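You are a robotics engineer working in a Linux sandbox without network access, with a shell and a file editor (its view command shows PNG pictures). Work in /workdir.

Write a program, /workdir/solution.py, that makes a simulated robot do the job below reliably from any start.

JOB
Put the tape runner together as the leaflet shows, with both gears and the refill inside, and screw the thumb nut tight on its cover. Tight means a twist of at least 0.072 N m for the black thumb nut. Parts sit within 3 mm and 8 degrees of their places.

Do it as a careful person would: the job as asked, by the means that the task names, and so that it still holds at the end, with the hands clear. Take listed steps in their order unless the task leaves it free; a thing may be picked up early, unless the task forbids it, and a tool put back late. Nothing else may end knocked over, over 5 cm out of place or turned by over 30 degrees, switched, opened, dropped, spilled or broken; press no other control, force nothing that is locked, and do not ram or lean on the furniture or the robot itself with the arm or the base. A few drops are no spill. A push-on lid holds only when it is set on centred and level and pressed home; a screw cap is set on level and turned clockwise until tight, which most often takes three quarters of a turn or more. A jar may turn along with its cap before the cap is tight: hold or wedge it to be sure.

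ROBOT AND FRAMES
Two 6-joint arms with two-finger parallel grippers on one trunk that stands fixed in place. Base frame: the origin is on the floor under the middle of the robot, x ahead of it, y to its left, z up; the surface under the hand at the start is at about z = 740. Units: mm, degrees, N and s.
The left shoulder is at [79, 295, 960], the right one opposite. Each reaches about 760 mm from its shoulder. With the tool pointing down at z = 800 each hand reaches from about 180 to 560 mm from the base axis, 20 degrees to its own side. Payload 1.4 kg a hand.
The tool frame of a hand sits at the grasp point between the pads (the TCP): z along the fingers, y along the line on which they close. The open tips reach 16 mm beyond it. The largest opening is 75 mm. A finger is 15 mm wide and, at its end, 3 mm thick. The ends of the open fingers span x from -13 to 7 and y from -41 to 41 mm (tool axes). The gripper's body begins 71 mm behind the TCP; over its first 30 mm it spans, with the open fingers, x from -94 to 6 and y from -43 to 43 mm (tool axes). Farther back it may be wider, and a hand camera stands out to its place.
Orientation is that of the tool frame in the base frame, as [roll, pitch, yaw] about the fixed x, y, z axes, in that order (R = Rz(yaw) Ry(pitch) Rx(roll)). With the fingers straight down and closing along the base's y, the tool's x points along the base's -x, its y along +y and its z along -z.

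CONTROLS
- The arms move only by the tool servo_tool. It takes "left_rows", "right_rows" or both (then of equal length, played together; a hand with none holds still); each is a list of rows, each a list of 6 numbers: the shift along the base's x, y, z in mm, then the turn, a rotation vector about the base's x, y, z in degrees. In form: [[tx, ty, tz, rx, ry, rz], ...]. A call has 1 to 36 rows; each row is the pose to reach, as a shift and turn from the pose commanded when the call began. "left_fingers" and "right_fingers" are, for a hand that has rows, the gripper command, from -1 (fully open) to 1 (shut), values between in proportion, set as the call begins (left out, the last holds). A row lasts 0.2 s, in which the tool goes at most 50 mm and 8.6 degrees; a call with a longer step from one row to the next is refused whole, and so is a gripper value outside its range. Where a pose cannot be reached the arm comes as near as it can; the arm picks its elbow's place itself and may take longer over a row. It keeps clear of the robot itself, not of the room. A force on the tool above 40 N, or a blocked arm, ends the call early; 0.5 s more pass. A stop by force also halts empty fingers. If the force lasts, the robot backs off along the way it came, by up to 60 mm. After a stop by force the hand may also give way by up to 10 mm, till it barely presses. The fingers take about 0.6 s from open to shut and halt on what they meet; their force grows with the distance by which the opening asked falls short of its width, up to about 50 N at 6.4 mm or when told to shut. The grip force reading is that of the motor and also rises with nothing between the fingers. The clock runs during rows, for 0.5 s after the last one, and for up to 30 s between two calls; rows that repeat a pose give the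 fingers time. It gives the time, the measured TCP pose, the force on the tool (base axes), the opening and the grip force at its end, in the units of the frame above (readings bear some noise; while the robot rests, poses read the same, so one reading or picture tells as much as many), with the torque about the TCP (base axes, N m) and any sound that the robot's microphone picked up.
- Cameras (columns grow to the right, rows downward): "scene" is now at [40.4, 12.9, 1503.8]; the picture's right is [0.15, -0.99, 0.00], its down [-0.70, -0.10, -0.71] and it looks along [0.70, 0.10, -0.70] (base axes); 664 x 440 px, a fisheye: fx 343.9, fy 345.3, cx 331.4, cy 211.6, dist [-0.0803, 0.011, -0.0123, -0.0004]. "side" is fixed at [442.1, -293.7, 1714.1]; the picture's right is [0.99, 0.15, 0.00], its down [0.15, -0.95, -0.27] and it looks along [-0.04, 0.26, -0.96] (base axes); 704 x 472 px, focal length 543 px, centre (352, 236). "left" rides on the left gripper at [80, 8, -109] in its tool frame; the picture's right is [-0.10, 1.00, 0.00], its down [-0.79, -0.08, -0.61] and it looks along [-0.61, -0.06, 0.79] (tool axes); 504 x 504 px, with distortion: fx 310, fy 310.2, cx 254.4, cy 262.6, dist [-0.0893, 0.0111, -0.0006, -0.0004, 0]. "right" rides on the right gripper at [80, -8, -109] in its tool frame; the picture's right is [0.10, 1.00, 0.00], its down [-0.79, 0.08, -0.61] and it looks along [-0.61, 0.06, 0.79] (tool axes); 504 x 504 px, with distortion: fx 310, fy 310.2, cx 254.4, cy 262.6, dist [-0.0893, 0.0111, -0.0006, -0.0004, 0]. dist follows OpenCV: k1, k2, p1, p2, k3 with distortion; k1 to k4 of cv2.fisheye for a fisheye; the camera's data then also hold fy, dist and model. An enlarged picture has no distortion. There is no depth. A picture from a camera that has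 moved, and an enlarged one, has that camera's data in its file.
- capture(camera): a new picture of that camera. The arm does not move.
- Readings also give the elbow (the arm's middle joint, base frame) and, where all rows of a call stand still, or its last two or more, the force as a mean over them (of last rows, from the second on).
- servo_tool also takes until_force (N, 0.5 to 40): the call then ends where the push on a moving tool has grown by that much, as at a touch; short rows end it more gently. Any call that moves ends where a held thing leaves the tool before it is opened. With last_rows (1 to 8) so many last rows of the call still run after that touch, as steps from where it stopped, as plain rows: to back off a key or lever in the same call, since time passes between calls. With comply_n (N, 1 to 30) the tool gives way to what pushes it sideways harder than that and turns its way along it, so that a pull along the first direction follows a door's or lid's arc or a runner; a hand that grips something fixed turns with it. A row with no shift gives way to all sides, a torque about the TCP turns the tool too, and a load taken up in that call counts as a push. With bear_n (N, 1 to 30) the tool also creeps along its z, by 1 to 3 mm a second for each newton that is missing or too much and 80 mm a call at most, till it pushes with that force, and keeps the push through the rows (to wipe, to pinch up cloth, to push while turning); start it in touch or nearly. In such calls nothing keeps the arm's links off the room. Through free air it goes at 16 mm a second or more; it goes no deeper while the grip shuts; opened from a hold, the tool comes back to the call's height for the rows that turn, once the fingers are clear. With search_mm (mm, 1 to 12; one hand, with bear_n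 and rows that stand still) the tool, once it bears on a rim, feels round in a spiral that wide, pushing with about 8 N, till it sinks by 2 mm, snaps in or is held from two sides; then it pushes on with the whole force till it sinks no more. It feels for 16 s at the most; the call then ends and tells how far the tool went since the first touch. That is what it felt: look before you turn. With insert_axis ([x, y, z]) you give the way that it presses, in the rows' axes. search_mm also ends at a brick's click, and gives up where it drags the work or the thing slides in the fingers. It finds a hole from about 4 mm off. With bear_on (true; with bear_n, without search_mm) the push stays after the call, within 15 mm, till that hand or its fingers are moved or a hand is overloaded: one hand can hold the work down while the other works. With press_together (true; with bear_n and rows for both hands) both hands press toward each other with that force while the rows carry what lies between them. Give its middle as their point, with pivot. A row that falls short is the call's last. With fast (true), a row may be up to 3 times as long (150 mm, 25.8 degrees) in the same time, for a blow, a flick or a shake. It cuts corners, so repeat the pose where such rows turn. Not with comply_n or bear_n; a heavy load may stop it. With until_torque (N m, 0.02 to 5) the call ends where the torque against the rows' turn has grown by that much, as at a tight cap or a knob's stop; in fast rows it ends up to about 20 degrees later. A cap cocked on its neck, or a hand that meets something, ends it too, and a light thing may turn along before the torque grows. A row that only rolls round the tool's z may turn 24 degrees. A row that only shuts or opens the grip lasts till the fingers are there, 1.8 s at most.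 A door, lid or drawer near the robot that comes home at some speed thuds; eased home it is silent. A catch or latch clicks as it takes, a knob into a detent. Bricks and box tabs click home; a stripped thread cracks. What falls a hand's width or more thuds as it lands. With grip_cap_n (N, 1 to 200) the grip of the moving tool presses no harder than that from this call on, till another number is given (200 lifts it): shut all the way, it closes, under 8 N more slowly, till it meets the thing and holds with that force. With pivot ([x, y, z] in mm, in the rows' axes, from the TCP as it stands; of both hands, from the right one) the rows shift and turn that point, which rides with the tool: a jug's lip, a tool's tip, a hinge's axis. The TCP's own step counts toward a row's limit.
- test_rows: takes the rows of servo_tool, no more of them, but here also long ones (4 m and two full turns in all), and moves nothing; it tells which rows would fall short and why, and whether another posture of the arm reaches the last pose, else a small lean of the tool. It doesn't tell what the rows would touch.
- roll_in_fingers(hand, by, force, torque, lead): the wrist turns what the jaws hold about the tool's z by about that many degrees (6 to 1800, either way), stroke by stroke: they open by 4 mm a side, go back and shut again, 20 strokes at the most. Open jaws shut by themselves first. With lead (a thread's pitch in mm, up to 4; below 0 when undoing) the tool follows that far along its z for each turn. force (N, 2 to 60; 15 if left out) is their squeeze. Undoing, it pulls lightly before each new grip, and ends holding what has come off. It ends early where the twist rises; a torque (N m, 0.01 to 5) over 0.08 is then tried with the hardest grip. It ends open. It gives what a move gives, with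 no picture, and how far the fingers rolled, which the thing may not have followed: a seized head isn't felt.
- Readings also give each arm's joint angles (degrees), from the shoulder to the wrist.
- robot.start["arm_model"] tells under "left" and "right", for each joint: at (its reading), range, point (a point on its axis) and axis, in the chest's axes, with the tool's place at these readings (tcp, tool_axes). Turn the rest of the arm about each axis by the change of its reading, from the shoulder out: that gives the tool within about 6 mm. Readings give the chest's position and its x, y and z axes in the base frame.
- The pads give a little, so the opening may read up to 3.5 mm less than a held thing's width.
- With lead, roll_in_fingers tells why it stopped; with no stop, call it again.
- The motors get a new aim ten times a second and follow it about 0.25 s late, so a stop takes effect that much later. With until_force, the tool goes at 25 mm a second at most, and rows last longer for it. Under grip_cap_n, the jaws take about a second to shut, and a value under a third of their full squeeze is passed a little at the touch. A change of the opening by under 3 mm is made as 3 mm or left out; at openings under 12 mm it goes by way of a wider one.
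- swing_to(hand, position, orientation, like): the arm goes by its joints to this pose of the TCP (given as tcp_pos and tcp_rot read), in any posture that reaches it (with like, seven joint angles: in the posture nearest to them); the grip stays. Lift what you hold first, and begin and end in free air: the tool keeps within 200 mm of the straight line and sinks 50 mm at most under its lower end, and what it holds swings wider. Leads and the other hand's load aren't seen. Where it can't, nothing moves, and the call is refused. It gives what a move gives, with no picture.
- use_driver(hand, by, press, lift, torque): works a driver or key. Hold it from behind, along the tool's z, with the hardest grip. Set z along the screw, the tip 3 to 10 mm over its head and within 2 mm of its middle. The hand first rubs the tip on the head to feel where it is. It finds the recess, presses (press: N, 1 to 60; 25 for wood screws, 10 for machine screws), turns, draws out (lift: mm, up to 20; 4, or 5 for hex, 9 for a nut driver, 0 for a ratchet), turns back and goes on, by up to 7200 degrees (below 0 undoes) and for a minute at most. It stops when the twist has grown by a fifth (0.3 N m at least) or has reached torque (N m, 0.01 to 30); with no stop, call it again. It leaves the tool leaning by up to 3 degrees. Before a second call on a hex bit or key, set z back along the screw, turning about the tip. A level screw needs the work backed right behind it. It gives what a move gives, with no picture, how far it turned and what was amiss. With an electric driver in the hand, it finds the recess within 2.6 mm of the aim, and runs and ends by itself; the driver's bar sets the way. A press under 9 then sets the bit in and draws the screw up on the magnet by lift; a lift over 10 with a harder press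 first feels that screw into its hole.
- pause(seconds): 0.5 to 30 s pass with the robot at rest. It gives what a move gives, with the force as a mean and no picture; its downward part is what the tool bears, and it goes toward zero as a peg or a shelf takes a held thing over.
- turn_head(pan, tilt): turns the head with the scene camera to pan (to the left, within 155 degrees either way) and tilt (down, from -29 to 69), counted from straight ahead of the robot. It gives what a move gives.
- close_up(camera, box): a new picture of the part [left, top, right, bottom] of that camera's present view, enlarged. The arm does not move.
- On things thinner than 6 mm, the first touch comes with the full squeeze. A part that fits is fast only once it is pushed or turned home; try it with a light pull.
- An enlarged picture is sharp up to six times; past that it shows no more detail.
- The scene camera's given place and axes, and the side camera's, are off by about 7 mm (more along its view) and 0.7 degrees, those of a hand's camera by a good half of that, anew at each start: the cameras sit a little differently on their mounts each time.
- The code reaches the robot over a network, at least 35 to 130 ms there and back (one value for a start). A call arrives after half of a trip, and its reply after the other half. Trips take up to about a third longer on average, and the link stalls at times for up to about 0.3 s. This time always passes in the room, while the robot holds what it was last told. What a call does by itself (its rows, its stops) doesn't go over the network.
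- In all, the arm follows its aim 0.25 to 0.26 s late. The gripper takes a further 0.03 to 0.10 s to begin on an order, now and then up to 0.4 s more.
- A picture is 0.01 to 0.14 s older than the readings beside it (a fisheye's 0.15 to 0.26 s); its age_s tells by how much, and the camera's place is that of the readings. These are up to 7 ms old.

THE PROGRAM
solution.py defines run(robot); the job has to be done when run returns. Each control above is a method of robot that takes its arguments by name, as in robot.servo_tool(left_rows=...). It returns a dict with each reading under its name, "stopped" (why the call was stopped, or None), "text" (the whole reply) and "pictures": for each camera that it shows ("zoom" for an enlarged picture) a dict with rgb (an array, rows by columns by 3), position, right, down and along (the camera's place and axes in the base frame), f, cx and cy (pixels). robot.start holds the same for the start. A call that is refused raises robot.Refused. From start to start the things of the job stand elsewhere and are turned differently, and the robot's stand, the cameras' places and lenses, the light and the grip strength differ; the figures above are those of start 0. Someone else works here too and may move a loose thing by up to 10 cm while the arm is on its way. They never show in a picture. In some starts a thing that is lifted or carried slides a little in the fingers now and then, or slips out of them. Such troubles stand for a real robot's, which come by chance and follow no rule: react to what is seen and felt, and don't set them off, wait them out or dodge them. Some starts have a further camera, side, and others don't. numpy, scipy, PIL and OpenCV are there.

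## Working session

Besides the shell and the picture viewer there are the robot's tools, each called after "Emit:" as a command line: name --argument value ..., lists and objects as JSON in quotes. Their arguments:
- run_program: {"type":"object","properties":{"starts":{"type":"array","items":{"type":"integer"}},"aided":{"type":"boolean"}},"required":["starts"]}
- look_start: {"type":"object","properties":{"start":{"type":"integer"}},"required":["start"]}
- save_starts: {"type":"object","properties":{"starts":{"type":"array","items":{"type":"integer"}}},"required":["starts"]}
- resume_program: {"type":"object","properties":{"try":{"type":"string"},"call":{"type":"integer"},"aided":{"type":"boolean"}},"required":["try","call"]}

Start 0 reads:
time_s: 0.0
left_tcp_pos: [330.9, 218.9, 961.9]
left_tcp_rot: [179.6, 0.2, -179.8]
left_ft_force: [-0.2, -0.2, 0.5]
left_moment: [0.06, 0.01, 0.0]
left_width: 75.0
left_gripper_force: 0.1
left_joint angles: [14.7, 11.6, 0.0, 95.9, 72.5, 90.4, 14.9]
left_elbow: [130.9, 281.1, 1219.3]
right_tcp_pos: [254.9, -89.7, 1021.0]
right_tcp_rot: [-179.4, -1.0, -179.9]
right_ft_force: [0.4, 0.1, -0.1]
right_moment: [-0.01, -0.04, 0.01]
right_width: 75.0
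right_gripper_force: 0.2
right_joint angles: [41.3, 11.9, 0.0, 82.3, 87.0, 89.8, 41.1]
right_elbow: [115.8, -251.1, 1217.8]
chest position: [-0.1, -0.0, 960.0]
chest axes: [[1.0, 0.0, 0.0], [0.0, 1.0, 0.0], [0.0, 0.0, 1.0]]
head pan, tilt: [8.4, 44.7]
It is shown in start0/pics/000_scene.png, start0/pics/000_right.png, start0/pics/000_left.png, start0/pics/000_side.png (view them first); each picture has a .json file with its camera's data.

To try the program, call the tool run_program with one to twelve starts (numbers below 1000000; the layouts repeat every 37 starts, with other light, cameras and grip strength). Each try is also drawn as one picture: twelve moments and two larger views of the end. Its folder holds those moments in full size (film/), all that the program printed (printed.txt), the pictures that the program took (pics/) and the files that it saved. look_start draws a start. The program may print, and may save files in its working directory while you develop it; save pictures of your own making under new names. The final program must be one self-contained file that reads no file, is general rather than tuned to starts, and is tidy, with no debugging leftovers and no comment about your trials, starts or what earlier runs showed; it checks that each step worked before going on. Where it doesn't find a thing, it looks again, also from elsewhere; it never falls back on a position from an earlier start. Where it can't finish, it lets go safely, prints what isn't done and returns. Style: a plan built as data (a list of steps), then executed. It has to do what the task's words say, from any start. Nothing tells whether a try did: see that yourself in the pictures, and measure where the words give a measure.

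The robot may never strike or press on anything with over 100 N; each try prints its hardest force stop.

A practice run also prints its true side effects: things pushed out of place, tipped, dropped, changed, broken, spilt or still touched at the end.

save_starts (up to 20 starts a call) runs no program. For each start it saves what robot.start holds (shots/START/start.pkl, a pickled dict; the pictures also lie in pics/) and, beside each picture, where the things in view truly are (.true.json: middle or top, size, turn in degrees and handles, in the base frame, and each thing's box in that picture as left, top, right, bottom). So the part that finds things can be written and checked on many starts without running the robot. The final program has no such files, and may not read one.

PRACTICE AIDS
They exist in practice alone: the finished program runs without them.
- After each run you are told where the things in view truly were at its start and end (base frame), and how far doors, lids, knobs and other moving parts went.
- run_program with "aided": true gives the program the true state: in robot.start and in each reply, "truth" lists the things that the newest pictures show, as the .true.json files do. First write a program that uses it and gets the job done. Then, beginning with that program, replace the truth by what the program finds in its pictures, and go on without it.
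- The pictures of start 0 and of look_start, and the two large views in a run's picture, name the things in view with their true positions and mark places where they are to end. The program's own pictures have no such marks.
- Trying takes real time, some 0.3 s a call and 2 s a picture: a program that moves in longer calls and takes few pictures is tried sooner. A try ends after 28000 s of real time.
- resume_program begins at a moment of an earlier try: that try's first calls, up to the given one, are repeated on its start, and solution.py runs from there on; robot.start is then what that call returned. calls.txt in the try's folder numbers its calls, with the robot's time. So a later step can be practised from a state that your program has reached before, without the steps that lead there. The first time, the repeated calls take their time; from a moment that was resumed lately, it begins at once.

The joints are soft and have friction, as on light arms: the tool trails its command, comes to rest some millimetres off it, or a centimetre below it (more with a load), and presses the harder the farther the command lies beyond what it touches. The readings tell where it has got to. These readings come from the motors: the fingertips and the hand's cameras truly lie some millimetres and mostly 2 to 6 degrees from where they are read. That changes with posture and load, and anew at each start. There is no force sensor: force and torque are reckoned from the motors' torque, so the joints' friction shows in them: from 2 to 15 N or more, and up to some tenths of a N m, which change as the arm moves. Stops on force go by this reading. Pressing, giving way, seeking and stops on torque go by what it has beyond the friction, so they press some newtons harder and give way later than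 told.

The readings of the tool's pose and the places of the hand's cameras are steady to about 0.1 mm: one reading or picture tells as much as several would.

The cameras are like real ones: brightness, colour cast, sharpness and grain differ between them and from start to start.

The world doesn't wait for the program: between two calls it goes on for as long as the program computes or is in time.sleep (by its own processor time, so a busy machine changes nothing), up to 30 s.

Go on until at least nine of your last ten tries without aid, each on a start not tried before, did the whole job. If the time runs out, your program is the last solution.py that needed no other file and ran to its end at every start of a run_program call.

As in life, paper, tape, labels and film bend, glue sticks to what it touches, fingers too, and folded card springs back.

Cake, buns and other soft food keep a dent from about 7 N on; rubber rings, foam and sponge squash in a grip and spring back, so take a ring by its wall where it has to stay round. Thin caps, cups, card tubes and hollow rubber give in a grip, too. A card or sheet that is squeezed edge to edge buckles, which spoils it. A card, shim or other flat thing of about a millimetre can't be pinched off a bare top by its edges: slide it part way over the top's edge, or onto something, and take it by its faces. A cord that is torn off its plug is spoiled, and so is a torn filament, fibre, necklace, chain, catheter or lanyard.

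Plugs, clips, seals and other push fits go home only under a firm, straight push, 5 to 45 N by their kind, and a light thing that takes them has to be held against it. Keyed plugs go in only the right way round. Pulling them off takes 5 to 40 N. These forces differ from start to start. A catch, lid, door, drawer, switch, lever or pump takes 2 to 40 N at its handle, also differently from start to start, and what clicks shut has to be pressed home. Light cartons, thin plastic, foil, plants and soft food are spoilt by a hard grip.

```bash
cd /workdir && ls -laR . | head -60 && nproc && free -g && python3 -c "import sys, numpy, scipy, cv2, PIL; print(sys.version, numpy.__version__, scipy.__version__, cv2.__version__, PIL.__version__)"
```

```text
.:
total 16
drwxr-xr-x  4 agent agent 4096 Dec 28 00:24 .
drwxr-xr-x 22 root  root  4096 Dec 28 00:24 ..
drwxr-xr-x  2 agent agent 4096 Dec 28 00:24 pics
drwxr-xr-x  3 agent agent 4096 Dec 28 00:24 start0

./pics:
total 8
drwxr-xr-x 2 agent agent 4096 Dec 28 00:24 .
drwxr-xr-x 4 agent agent 4096 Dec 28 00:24 ..

./start0:
total 12
drwxr-xr-x 3 agent agent 4096 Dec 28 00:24 .
drwxr-xr-x 4 agent agent 4096 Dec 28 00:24 ..
drwxr-xr-x 2 agent agent 4096 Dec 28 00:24 pics

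./start0/pics:
total 1596
drwxr-xr-x 2 agent agent   4096 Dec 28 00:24 .
drwxr-xr-x 3 agent agent   4096 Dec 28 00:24 ..
-rw-r--r-- 1 agent agent    277 Jan  1  1970 000_left.json
-rw-r--r-- 1 agent agent 352830 Jan  1  1970 000_left.png
-rw-r--r-- 1 agent agent    277 Jan  1  1970 000_right.json
-rw-r--r-- 1 agent agent 345992 Jan  1  1970 000_right.png
-rw-r--r-- 1 agent agent    270 Jan  1  1970 000_scene.json
-rw-r--r-- 1 agent agent 442511 Jan  1  1970 000_scene.png
-rw-r--r-- 1 agent agent    195 Jan  1  1970 000_side.json
-rw-r--r-- 1 agent agent 455900 Jan  1  1970 000_side.png
2
               total        used        free      shared  buff/cache   available
Mem:               3           0           3           0           0           3
Swap:              0           0           0
3.13.15 (main, Aug  5 2026, 12:25:43) [GCC 15.3.0] 2.3.5 1.16.1 4.12.0 12.3.0
```

View /workdir/start0/pics/000_scene.png

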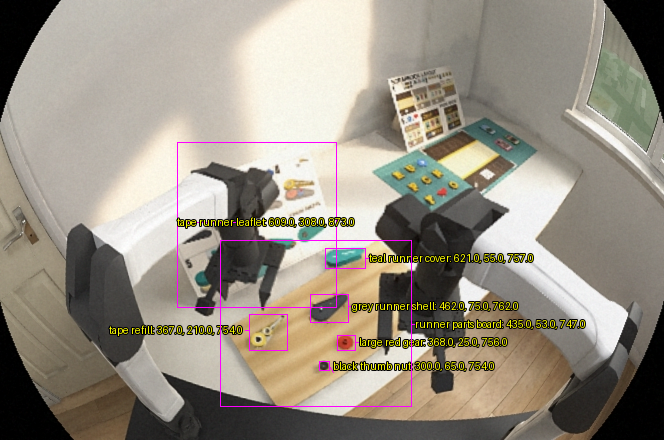

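View /workdir/start0/pics/000_right.png

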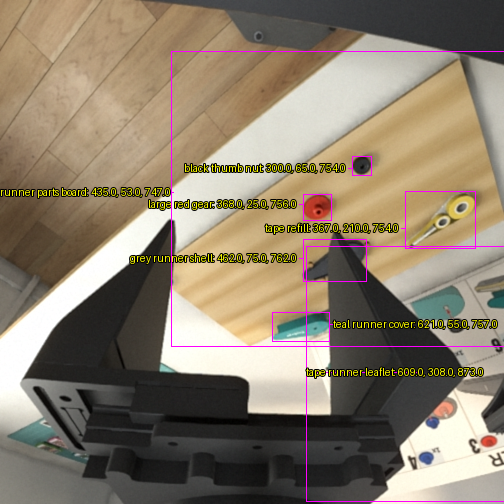

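View /workdir/start0/pics/000_left.png

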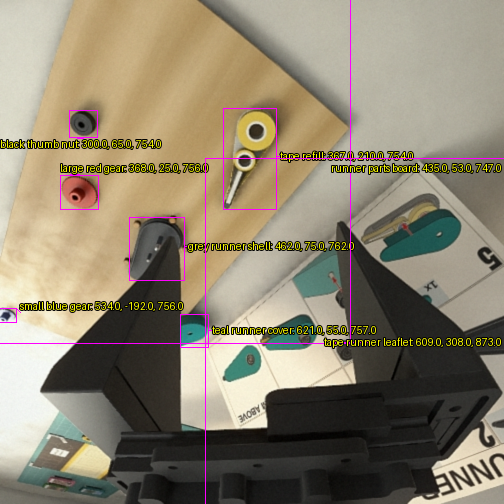

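View /workdir/start0/pics/000_side.png

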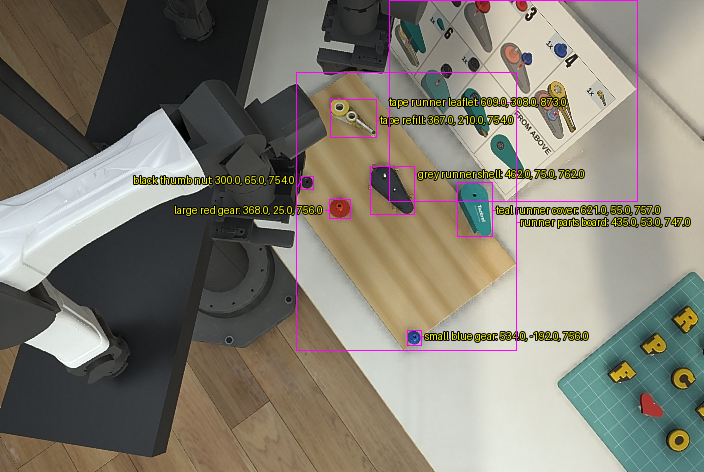

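Emit:
save_starts --starts '[0,1,2,3,4,5,6,7,8,9,10,11,12,13,14,15,16,17,18,19]'

```text
shots/0: start.pkl, pics/000_scene.true.json, pics/000_right.true.json, pics/000_left.true.json, pics/000_side.true.json
shots/1: start.pkl, pics/000_scene.true.json, pics/000_right.true.json, pics/000_left.true.json, pics/000_side.true.json
shots/2: start.pkl, pics/000_scene.true.json, pics/000_right.true.json, pics/000_left.true.json, pics/000_side.true.json
shots/3: start.pkl, pics/000_scene.true.json, pics/000_right.true.json, pics/000_left.true.json, pics/000_side.true.json
shots/4: start.pkl, pics/000_scene.true.json, pics/000_right.true.json, pics/000_left.true.json, pics/000_side.true.json
shots/5: start.pkl, pics/000_scene.true.json, pics/000_right.true.json, pics/000_left.true.json, pics/000_side.true.json
shots/6: start.pkl, pics/000_scene.true.json, pics/000_right.true.json, pics/000_left.true.json, pics/000_side.true.json
shots/7: start.pkl, pics/000_scene.true.json, pics/000_right.true.json, pics/000_left.true.json, pics/000_side.true.json
shots/8: start.pkl, pics/000_scene.true.json, pics/000_right.true.json, pics/000_left.true.json, pics/000_side.true.json
shots/9: start.pkl, pics/000_scene.true.json, pics/000_right.true.json, pics/000_left.true.json, pics/000_side.true.json
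shots/10: start.pkl, pics/000_scene.true.json, pics/000_right.true.json, pics/000_left.true.json, pics/000_side.true.json
shots/11: start.pkl, pics/000_scene.true.json, pics/000_right.true.json, pics/000_left.true.json, pics/000_side.true.json
shots/12: start.pkl, pics/000_scene.true.json, pics/000_right.true.json, pics/000_left.true.json, pics/000_side.true.json
shots/13: start.pkl, pics/000_scene.true.json, pics/000_right.true.json, pics/000_left.true.json, pics/000_side.true.json
shots/14: start.pkl, pics/000_scene.true.json, pics/000_right.true.json, pics/000_left.true.json, pics/000_side.true.json
shots/15: start.pkl, pics/000_scene.true.json, pics/000_right.true.json, pics/000_left.true.json, pics/000_side.true.json
shots/16: start.pkl, pics/000_scene.true.json, pics/000_right.true.json, pics/000_left.true.json, pics/000_side.true.json
shots/17: start.pkl, pics/000_scene.true.json, pics/000_right.true.json, pics/000_left.true.json, pics/000_side.true.json
shots/18: start.pkl, pics/000_scene.true.json, pics/000_right.true.json, pics/000_left.true.json, pics/000_side.true.json
shots/19: start.pkl, pics/000_scene.true.json, pics/000_right.true.json, pics/000_left.true.json, pics/000_side.true.json
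```

```bash
cd /workdir && cat start0/pics/*.json; ls -R shots | head -40
```

```text
{"position": [249.9, 225.9, 1071.6], "right": [0.0956, 0.9954, 0.0064], "down": [0.7862, -0.0795, 0.6129], "along": [0.6105, -0.0536, -0.7903], "f": 310.0, "cx": 254.4, "cy": 262.6, "fy": 310.2, "dist": [-0.0893, 0.0111, -0.0006, -0.0004, 0], "model": "radial", "age_s": 0.024}{"position": [177.9, -96.8, 1131.8], "right": [-0.0991, 0.9951, -0.0089], "down": [0.7986, 0.0848, 0.5958], "along": [0.5936, 0.0519, -0.8031], "f": 310.0, "cx": 254.4, "cy": 262.6, "fy": 310.2, "dist": [-0.0893, 0.0111, -0.0006, -0.0004, 0], "model": "radial", "age_s": 0.023}{"position": [40.4, 12.9, 1503.8], "right": [0.1468, -0.9892, 0.0], "down": [-0.6952, -0.1032, -0.7114], "along": [0.7037, 0.1044, -0.7028], "f": 343.9, "cx": 331.4, "cy": 211.6, "fy": 345.3, "dist": [-0.0803, 0.011, -0.0123, -0.0004], "model": "fisheye", "age_s": 0.24}{"position": [442.1, -293.7, 1714.1], "right": [0.9881, 0.1537, 0.0], "down": [0.1481, -0.952, -0.2678], "along": [-0.0412, 0.2646, -0.9635], "f": 542.7, "cx": 352.0, "cy": 236.0, "age_s": 0.052}shots:
0
1
10
11
12
13
14
15
16
17
18
19
2
3
4
5
6
7
8
9

shots/0:
pics
start.pkl

shots/0/pics:
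000_left.json
000_left.png
000_left.true.json
000_right.json
000_right.png
000_right.true.json
000_scene.json
000_scene.png
000_scene.true.json
000_side.json
000_side.png
000_side.true.json
```

```bash
cd /workdir && cat shots/0/pics/000_side.true.json; echo; python3 -c "
import pickle
d=pickle.load(open('shots/0/start.pkl','rb'))
for k,v in d.items():
    if k=='pictures':
        for c,p in v.items():
            print(c,{a:(b.shape if hasattr(b,'shape') and b.ndim>1 else b) for a,b in p.items()})
    else: print(k,repr(v))
"
```

```text
{"time_s": 0.0, "things": [{"name": "large red gear", "centre": [368.0, 25.0, 756.0], "size": [37.0, 37.0, 14.0], "yaw": -95.0, "tilt": 0, "foot_top_z": [749.0, 763.0], "box": [329, 199, 350, 218]}, {"name": "small blue gear", "centre": [534.0, -192.0, 756.0], "size": [23.0, 23.0, 14.0], "yaw": 167.0, "tilt": 0, "foot_top_z": [749.0, 763.0], "box": [407, 330, 421, 345]}, {"name": "tape refill", "centre": [367.0, 210.0, 754.0], "size": [109.0, 38.0, 10.0], "yaw": -31.0, "tilt": 0, "foot_top_z": [749.0, 759.0], "box": [330, 99, 376, 137]}, {"name": "teal runner cover", "centre": [621.0, 55.0, 757.0], "size": [110.0, 54.0, 18.0], "yaw": -71.0, "tilt": 13, "foot_top_z": [738.0, 777.0], "box": [457, 182, 492, 236]}, {"name": "black thumb nut", "centre": [300.0, 65.0, 754.0], "size": [22.0, 22.0, 10.0], "yaw": -96.0, "tilt": 0, "foot_top_z": [749.0, 759.0], "box": [301, 176, 313, 189]}, {"name": "grey runner shell", "centre": [462.0, 75.0, 762.0], "size": [110.0, 54.0, 27.0], "yaw": -45.0, "tilt": 0, "foot_top_z": [749.0, 776.0], "box": [370, 166, 414, 214]}, {"name": "runner parts board", "centre": [435.0, 53.0, 747.0], "size": [500.0, 260.0, 15.0], "yaw": -45.0, "tilt": 0, "foot_top_z": [740.0, 755.0], "box": [296, 72, 516, 350]}, {"name":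 "tape runner leaflet", "centre": [609.0, 308.0, 873.0], "size": [420.0, 193.0, 265.0], "yaw": -48.0, "tilt": 0, "foot_top_z": [740.0, 1005.0], "box": [389, 0, 637, 201]}]}
stopped None
text 'time_s: 0.0\nleft_tcp_pos: [330.9, 218.9, 961.9]\nleft_tcp_rot: [179.6, 0.2, -179.8]\nleft_ft_force: [-0.2, -0.2, 0.5]\nleft_moment: [0.06, 0.01, 0.0]\nleft_width: 75.0\nleft_gripper_force: 0.1\nleft_joint angles: [14.7, 11.6, 0.0, 95.9, 72.5, 90.4, 14.9]\nleft_elbow: [130.9, 281.1, 1219.3]\nright_tcp_pos: [254.9, -89.7, 1021.0]\nright_tcp_rot: [-179.4, -1.0, -179.9]\nright_ft_force: [0.4, 0.1, -0.1]\nright_moment: [-0.01, -0.04, 0.01]\nright_width: 75.0\nright_gripper_force: 0.2\nright_joint angles: [41.3, 11.9, 0.0, 82.3, 87.0, 89.8, 41.1]\nright_elbow: [115.8, -251.1, 1217.8]\nchest position: [-0.1, -0.0, 960.0]\nchest axes: [[1.0, 0.0, 0.0], [0.0, 1.0, 0.0], [0.0, 0.0, 1.0]]\nhead pan, tilt: [8.4, 44.7]'
time_s 0.0
left_tcp_pos [330.9, 218.9, 961.9]
left_tcp_rot [179.6, 0.2, -179.8]
left_ft_force [-0.2, -0.2, 0.5]
left_moment [0.06, 0.01, 0.0]
left_width 75.0
left_gripper_force 0.1
left_joint angles [14.7, 11.6, 0.0, 95.9, 72.5, 90.4, 14.9]
left_elbow [130.9, 281.1, 1219.3]
right_tcp_pos [254.9, -89.7, 1021.0]
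right_tcp_rot [-179.4, -1.0, -179.9]
right_ft_force [0.4, 0.1, -0.1]
right_moment [-0.01, -0.04, 0.01]
right_width 75.0
right_gripper_force 0.2
right_joint angles [41.3, 11.9, 0.0, 82.3, 87.0, 89.8, 41.1]
right_elbow [115.8, -251.1, 1217.8]
chest position [-0.1, -0.0, 960.0]
chest axes [[1.0, 0.0, 0.0], [0.0, 1.0, 0.0], [0.0, 0.0, 1.0]]
head pan, tilt [8.4, 44.7]
scene {'position': array([  40.4,   12.9, 1503.8]), 'right': array([ 0.1468, -0.9892,  0.    ]), 'down': array([-0.6952, -0.1032, -0.7114]), 'along': array([ 0.7037,  0.1044, -0.7028]), 'f': 343.9, 'cx': 331.4, 'cy': 211.6, 'fy': 345.3, 'dist': array([-0.0803,  0.011 , -0.0123, -0.0004]), 'model': 'fisheye', 'age_s': 0.24, 'rgb': (440, 664, 3)}
right {'position': array([ 177.9,  -96.8, 1131.8]), 'right': array([-0.0991,  0.9951, -0.0089]), 'down': array([0.7986, 0.0848, 0.5958]), 'along': array([ 0.5936,  0.0519, -0.8031]), 'f': 310.0, 'cx': 254.4, 'cy': 262.6, 'fy': 310.2, 'dist': array([-0.0893,  0.0111, -0.0006, -0.0004,  0.    ]), 'model': 'radial', 'age_s': 0.023, 'rgb': (504, 504, 3)}
left {'position': array([ 249.9,  225.9, 1071.6]), 'right': array([0.0956, 0.9954, 0.0064]), 'down': array([ 0.7862, -0.0795,  0.6129]), 'along': array([ 0.6105, -0.0536, -0.7903]), 'f': 310.0, 'cx': 254.4, 'cy': 262.6, 'fy': 310.2, 'dist': array([-0.0893,  0.0111, -0.0006, -0.0004,  0.    ]), 'model': 'radial', 'age_s': 0.024, 'rgb': (504, 504, 3)}
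side {'position': array([ 442.1, -293.7, 1714.1]), 'right': array([0.9881, 0.1537, 0.    ]), 'down': array([ 0.1481, -0.952 , -0.2678]), 'along': array([-0.0412,  0.2646, -0.9635]), 'f': 542.7, 'cx': 352.0, 'cy': 236.0, 'age_s': 0.052, 'rgb': (472, 704, 3)}
arm_model {'left': {'at': [14.69, 11.58, 0.0, 95.88, 72.46, 90.45, 14.86], 'range': [[-148.0, 173.0], [-88.0, 118.0], [0.0, 0.0], [2.0, 175.0], [-88.0, 88.0], [2.0, 178.0], [-118.0, 118.0]], 'point': [[60.0, 300.0, -40.9], [79.3, 294.9, 0.0], [79.3, 294.9, 0.0], [130.6, 281.5, 258.6], [374.1, 217.6, 242.4], [412.4, 207.6, 168.4], [374.3, 217.9, 133.1]], 'axis': [[0.0, 0.0, -1.0], [0.2536, 0.9673, 0.0], [0.0, 0.0, 0.0], [0.2536, 0.9673, 0.0], [0.2536, 0.9673, 0.0], [0.9673, -0.2536, 0.0014], [-0.0033, -0.0072, 1.0]], 'slides': [False, False, False, False, False, False, False], 'tcp': [330.7, 218.7, 1.9], 'tool_axes': [[-1.0, -0.0029, -0.0033], [-0.003, 1.0, 0.0072], [0.0033, 0.0072, -1.0]]}, 'right': {'at': [41.27, 11.87, 0.0, 82.25, 87.0, 89.77, 41.13], 'range': [[-148.0, 173.0], [-88.0, 118.0], [0.0, 0.0], [2.0, 175.0], [-88.0, 88.0], [2.0, 178.0], [-118.0, 118.0]], 'point': [[60.0, -300.0, -40.9], [75.0, -286.8, 0.0], [75.0, -286.8, 0.0], [115.8, -251.0, 258.4], [302.8, -86.9, 300.6], [331.4, -61.9, 225.8], [301.1, -88.3, 191.3]], 'axis': [[0.0, 0.0, 1.0], [-0.6596, 0.7517, 0.0], [0.0, 0.0, 0.0], [-0.6596, 0.7517, 0.0], [-0.6596, 0.7517, 0.0], [-0.7515, -0.6594, 0.0197], [-0.0175, -0.01, -0.9998]], 'slides': [False, False, False, False, False, False, False], 'tcp': [254.8, -89.7, 61.1], 'tool_axes': [[-0.9998, -0.0023, 0.0175], [-0.0025, 0.9999, -0.0099], [-0.0175, -0.01, -0.9998]]}}
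```

Emit:
save_starts --starts '[20,21,22,23,24,25,26,27,28,29,30,31,32,33,34,35,36]'

```text
shots/20: start.pkl, pics/000_scene.true.json, pics/000_right.true.json, pics/000_left.true.json, pics/000_side.true.json
shots/21: start.pkl, pics/000_scene.true.json, pics/000_right.true.json, pics/000_left.true.json, pics/000_side.true.json
shots/22: start.pkl, pics/000_scene.true.json, pics/000_right.true.json, pics/000_left.true.json, pics/000_side.true.json
shots/23: start.pkl, pics/000_scene.true.json, pics/000_right.true.json, pics/000_left.true.json, pics/000_side.true.json
shots/24: start.pkl, pics/000_scene.true.json, pics/000_right.true.json, pics/000_left.true.json, pics/000_side.true.json
shots/25: start.pkl, pics/000_scene.true.json, pics/000_right.true.json, pics/000_left.true.json, pics/000_side.true.json
shots/26: start.pkl, pics/000_scene.true.json, pics/000_right.true.json, pics/000_left.true.json, pics/000_side.true.json
shots/27: start.pkl, pics/000_scene.true.json, pics/000_right.true.json, pics/000_left.true.json, pics/000_side.true.json
shots/28: start.pkl, pics/000_scene.true.json, pics/000_right.true.json, pics/000_left.true.json, pics/000_side.true.json
shots/29: start.pkl, pics/000_scene.true.json, pics/000_right.true.json, pics/000_left.true.json, pics/000_side.true.json
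shots/30: start.pkl, pics/000_scene.true.json, pics/000_right.true.json, pics/000_left.true.json, pics/000_side.true.json
shots/31: start.pkl, pics/000_scene.true.json, pics/000_right.true.json, pics/000_left.true.json, pics/000_side.true.json
shots/32: start.pkl, pics/000_scene.true.json, pics/000_right.true.json, pics/000_left.true.json, pics/000_side.true.json
shots/33: start.pkl, pics/000_scene.true.json, pics/000_right.true.json, pics/000_left.true.json, pics/000_side.true.json
shots/34: start.pkl, pics/000_scene.true.json, pics/000_right.true.json, pics/000_left.true.json, pics/000_side.true.json
shots/35: start.pkl, pics/000_scene.true.json, pics/000_right.true.json, pics/000_left.true.json, pics/000_side.true.json
shots/36: start.pkl, pics/000_scene.true.json, pics/000_right.true.json, pics/000_left.true.json, pics/000_side.true.json
```

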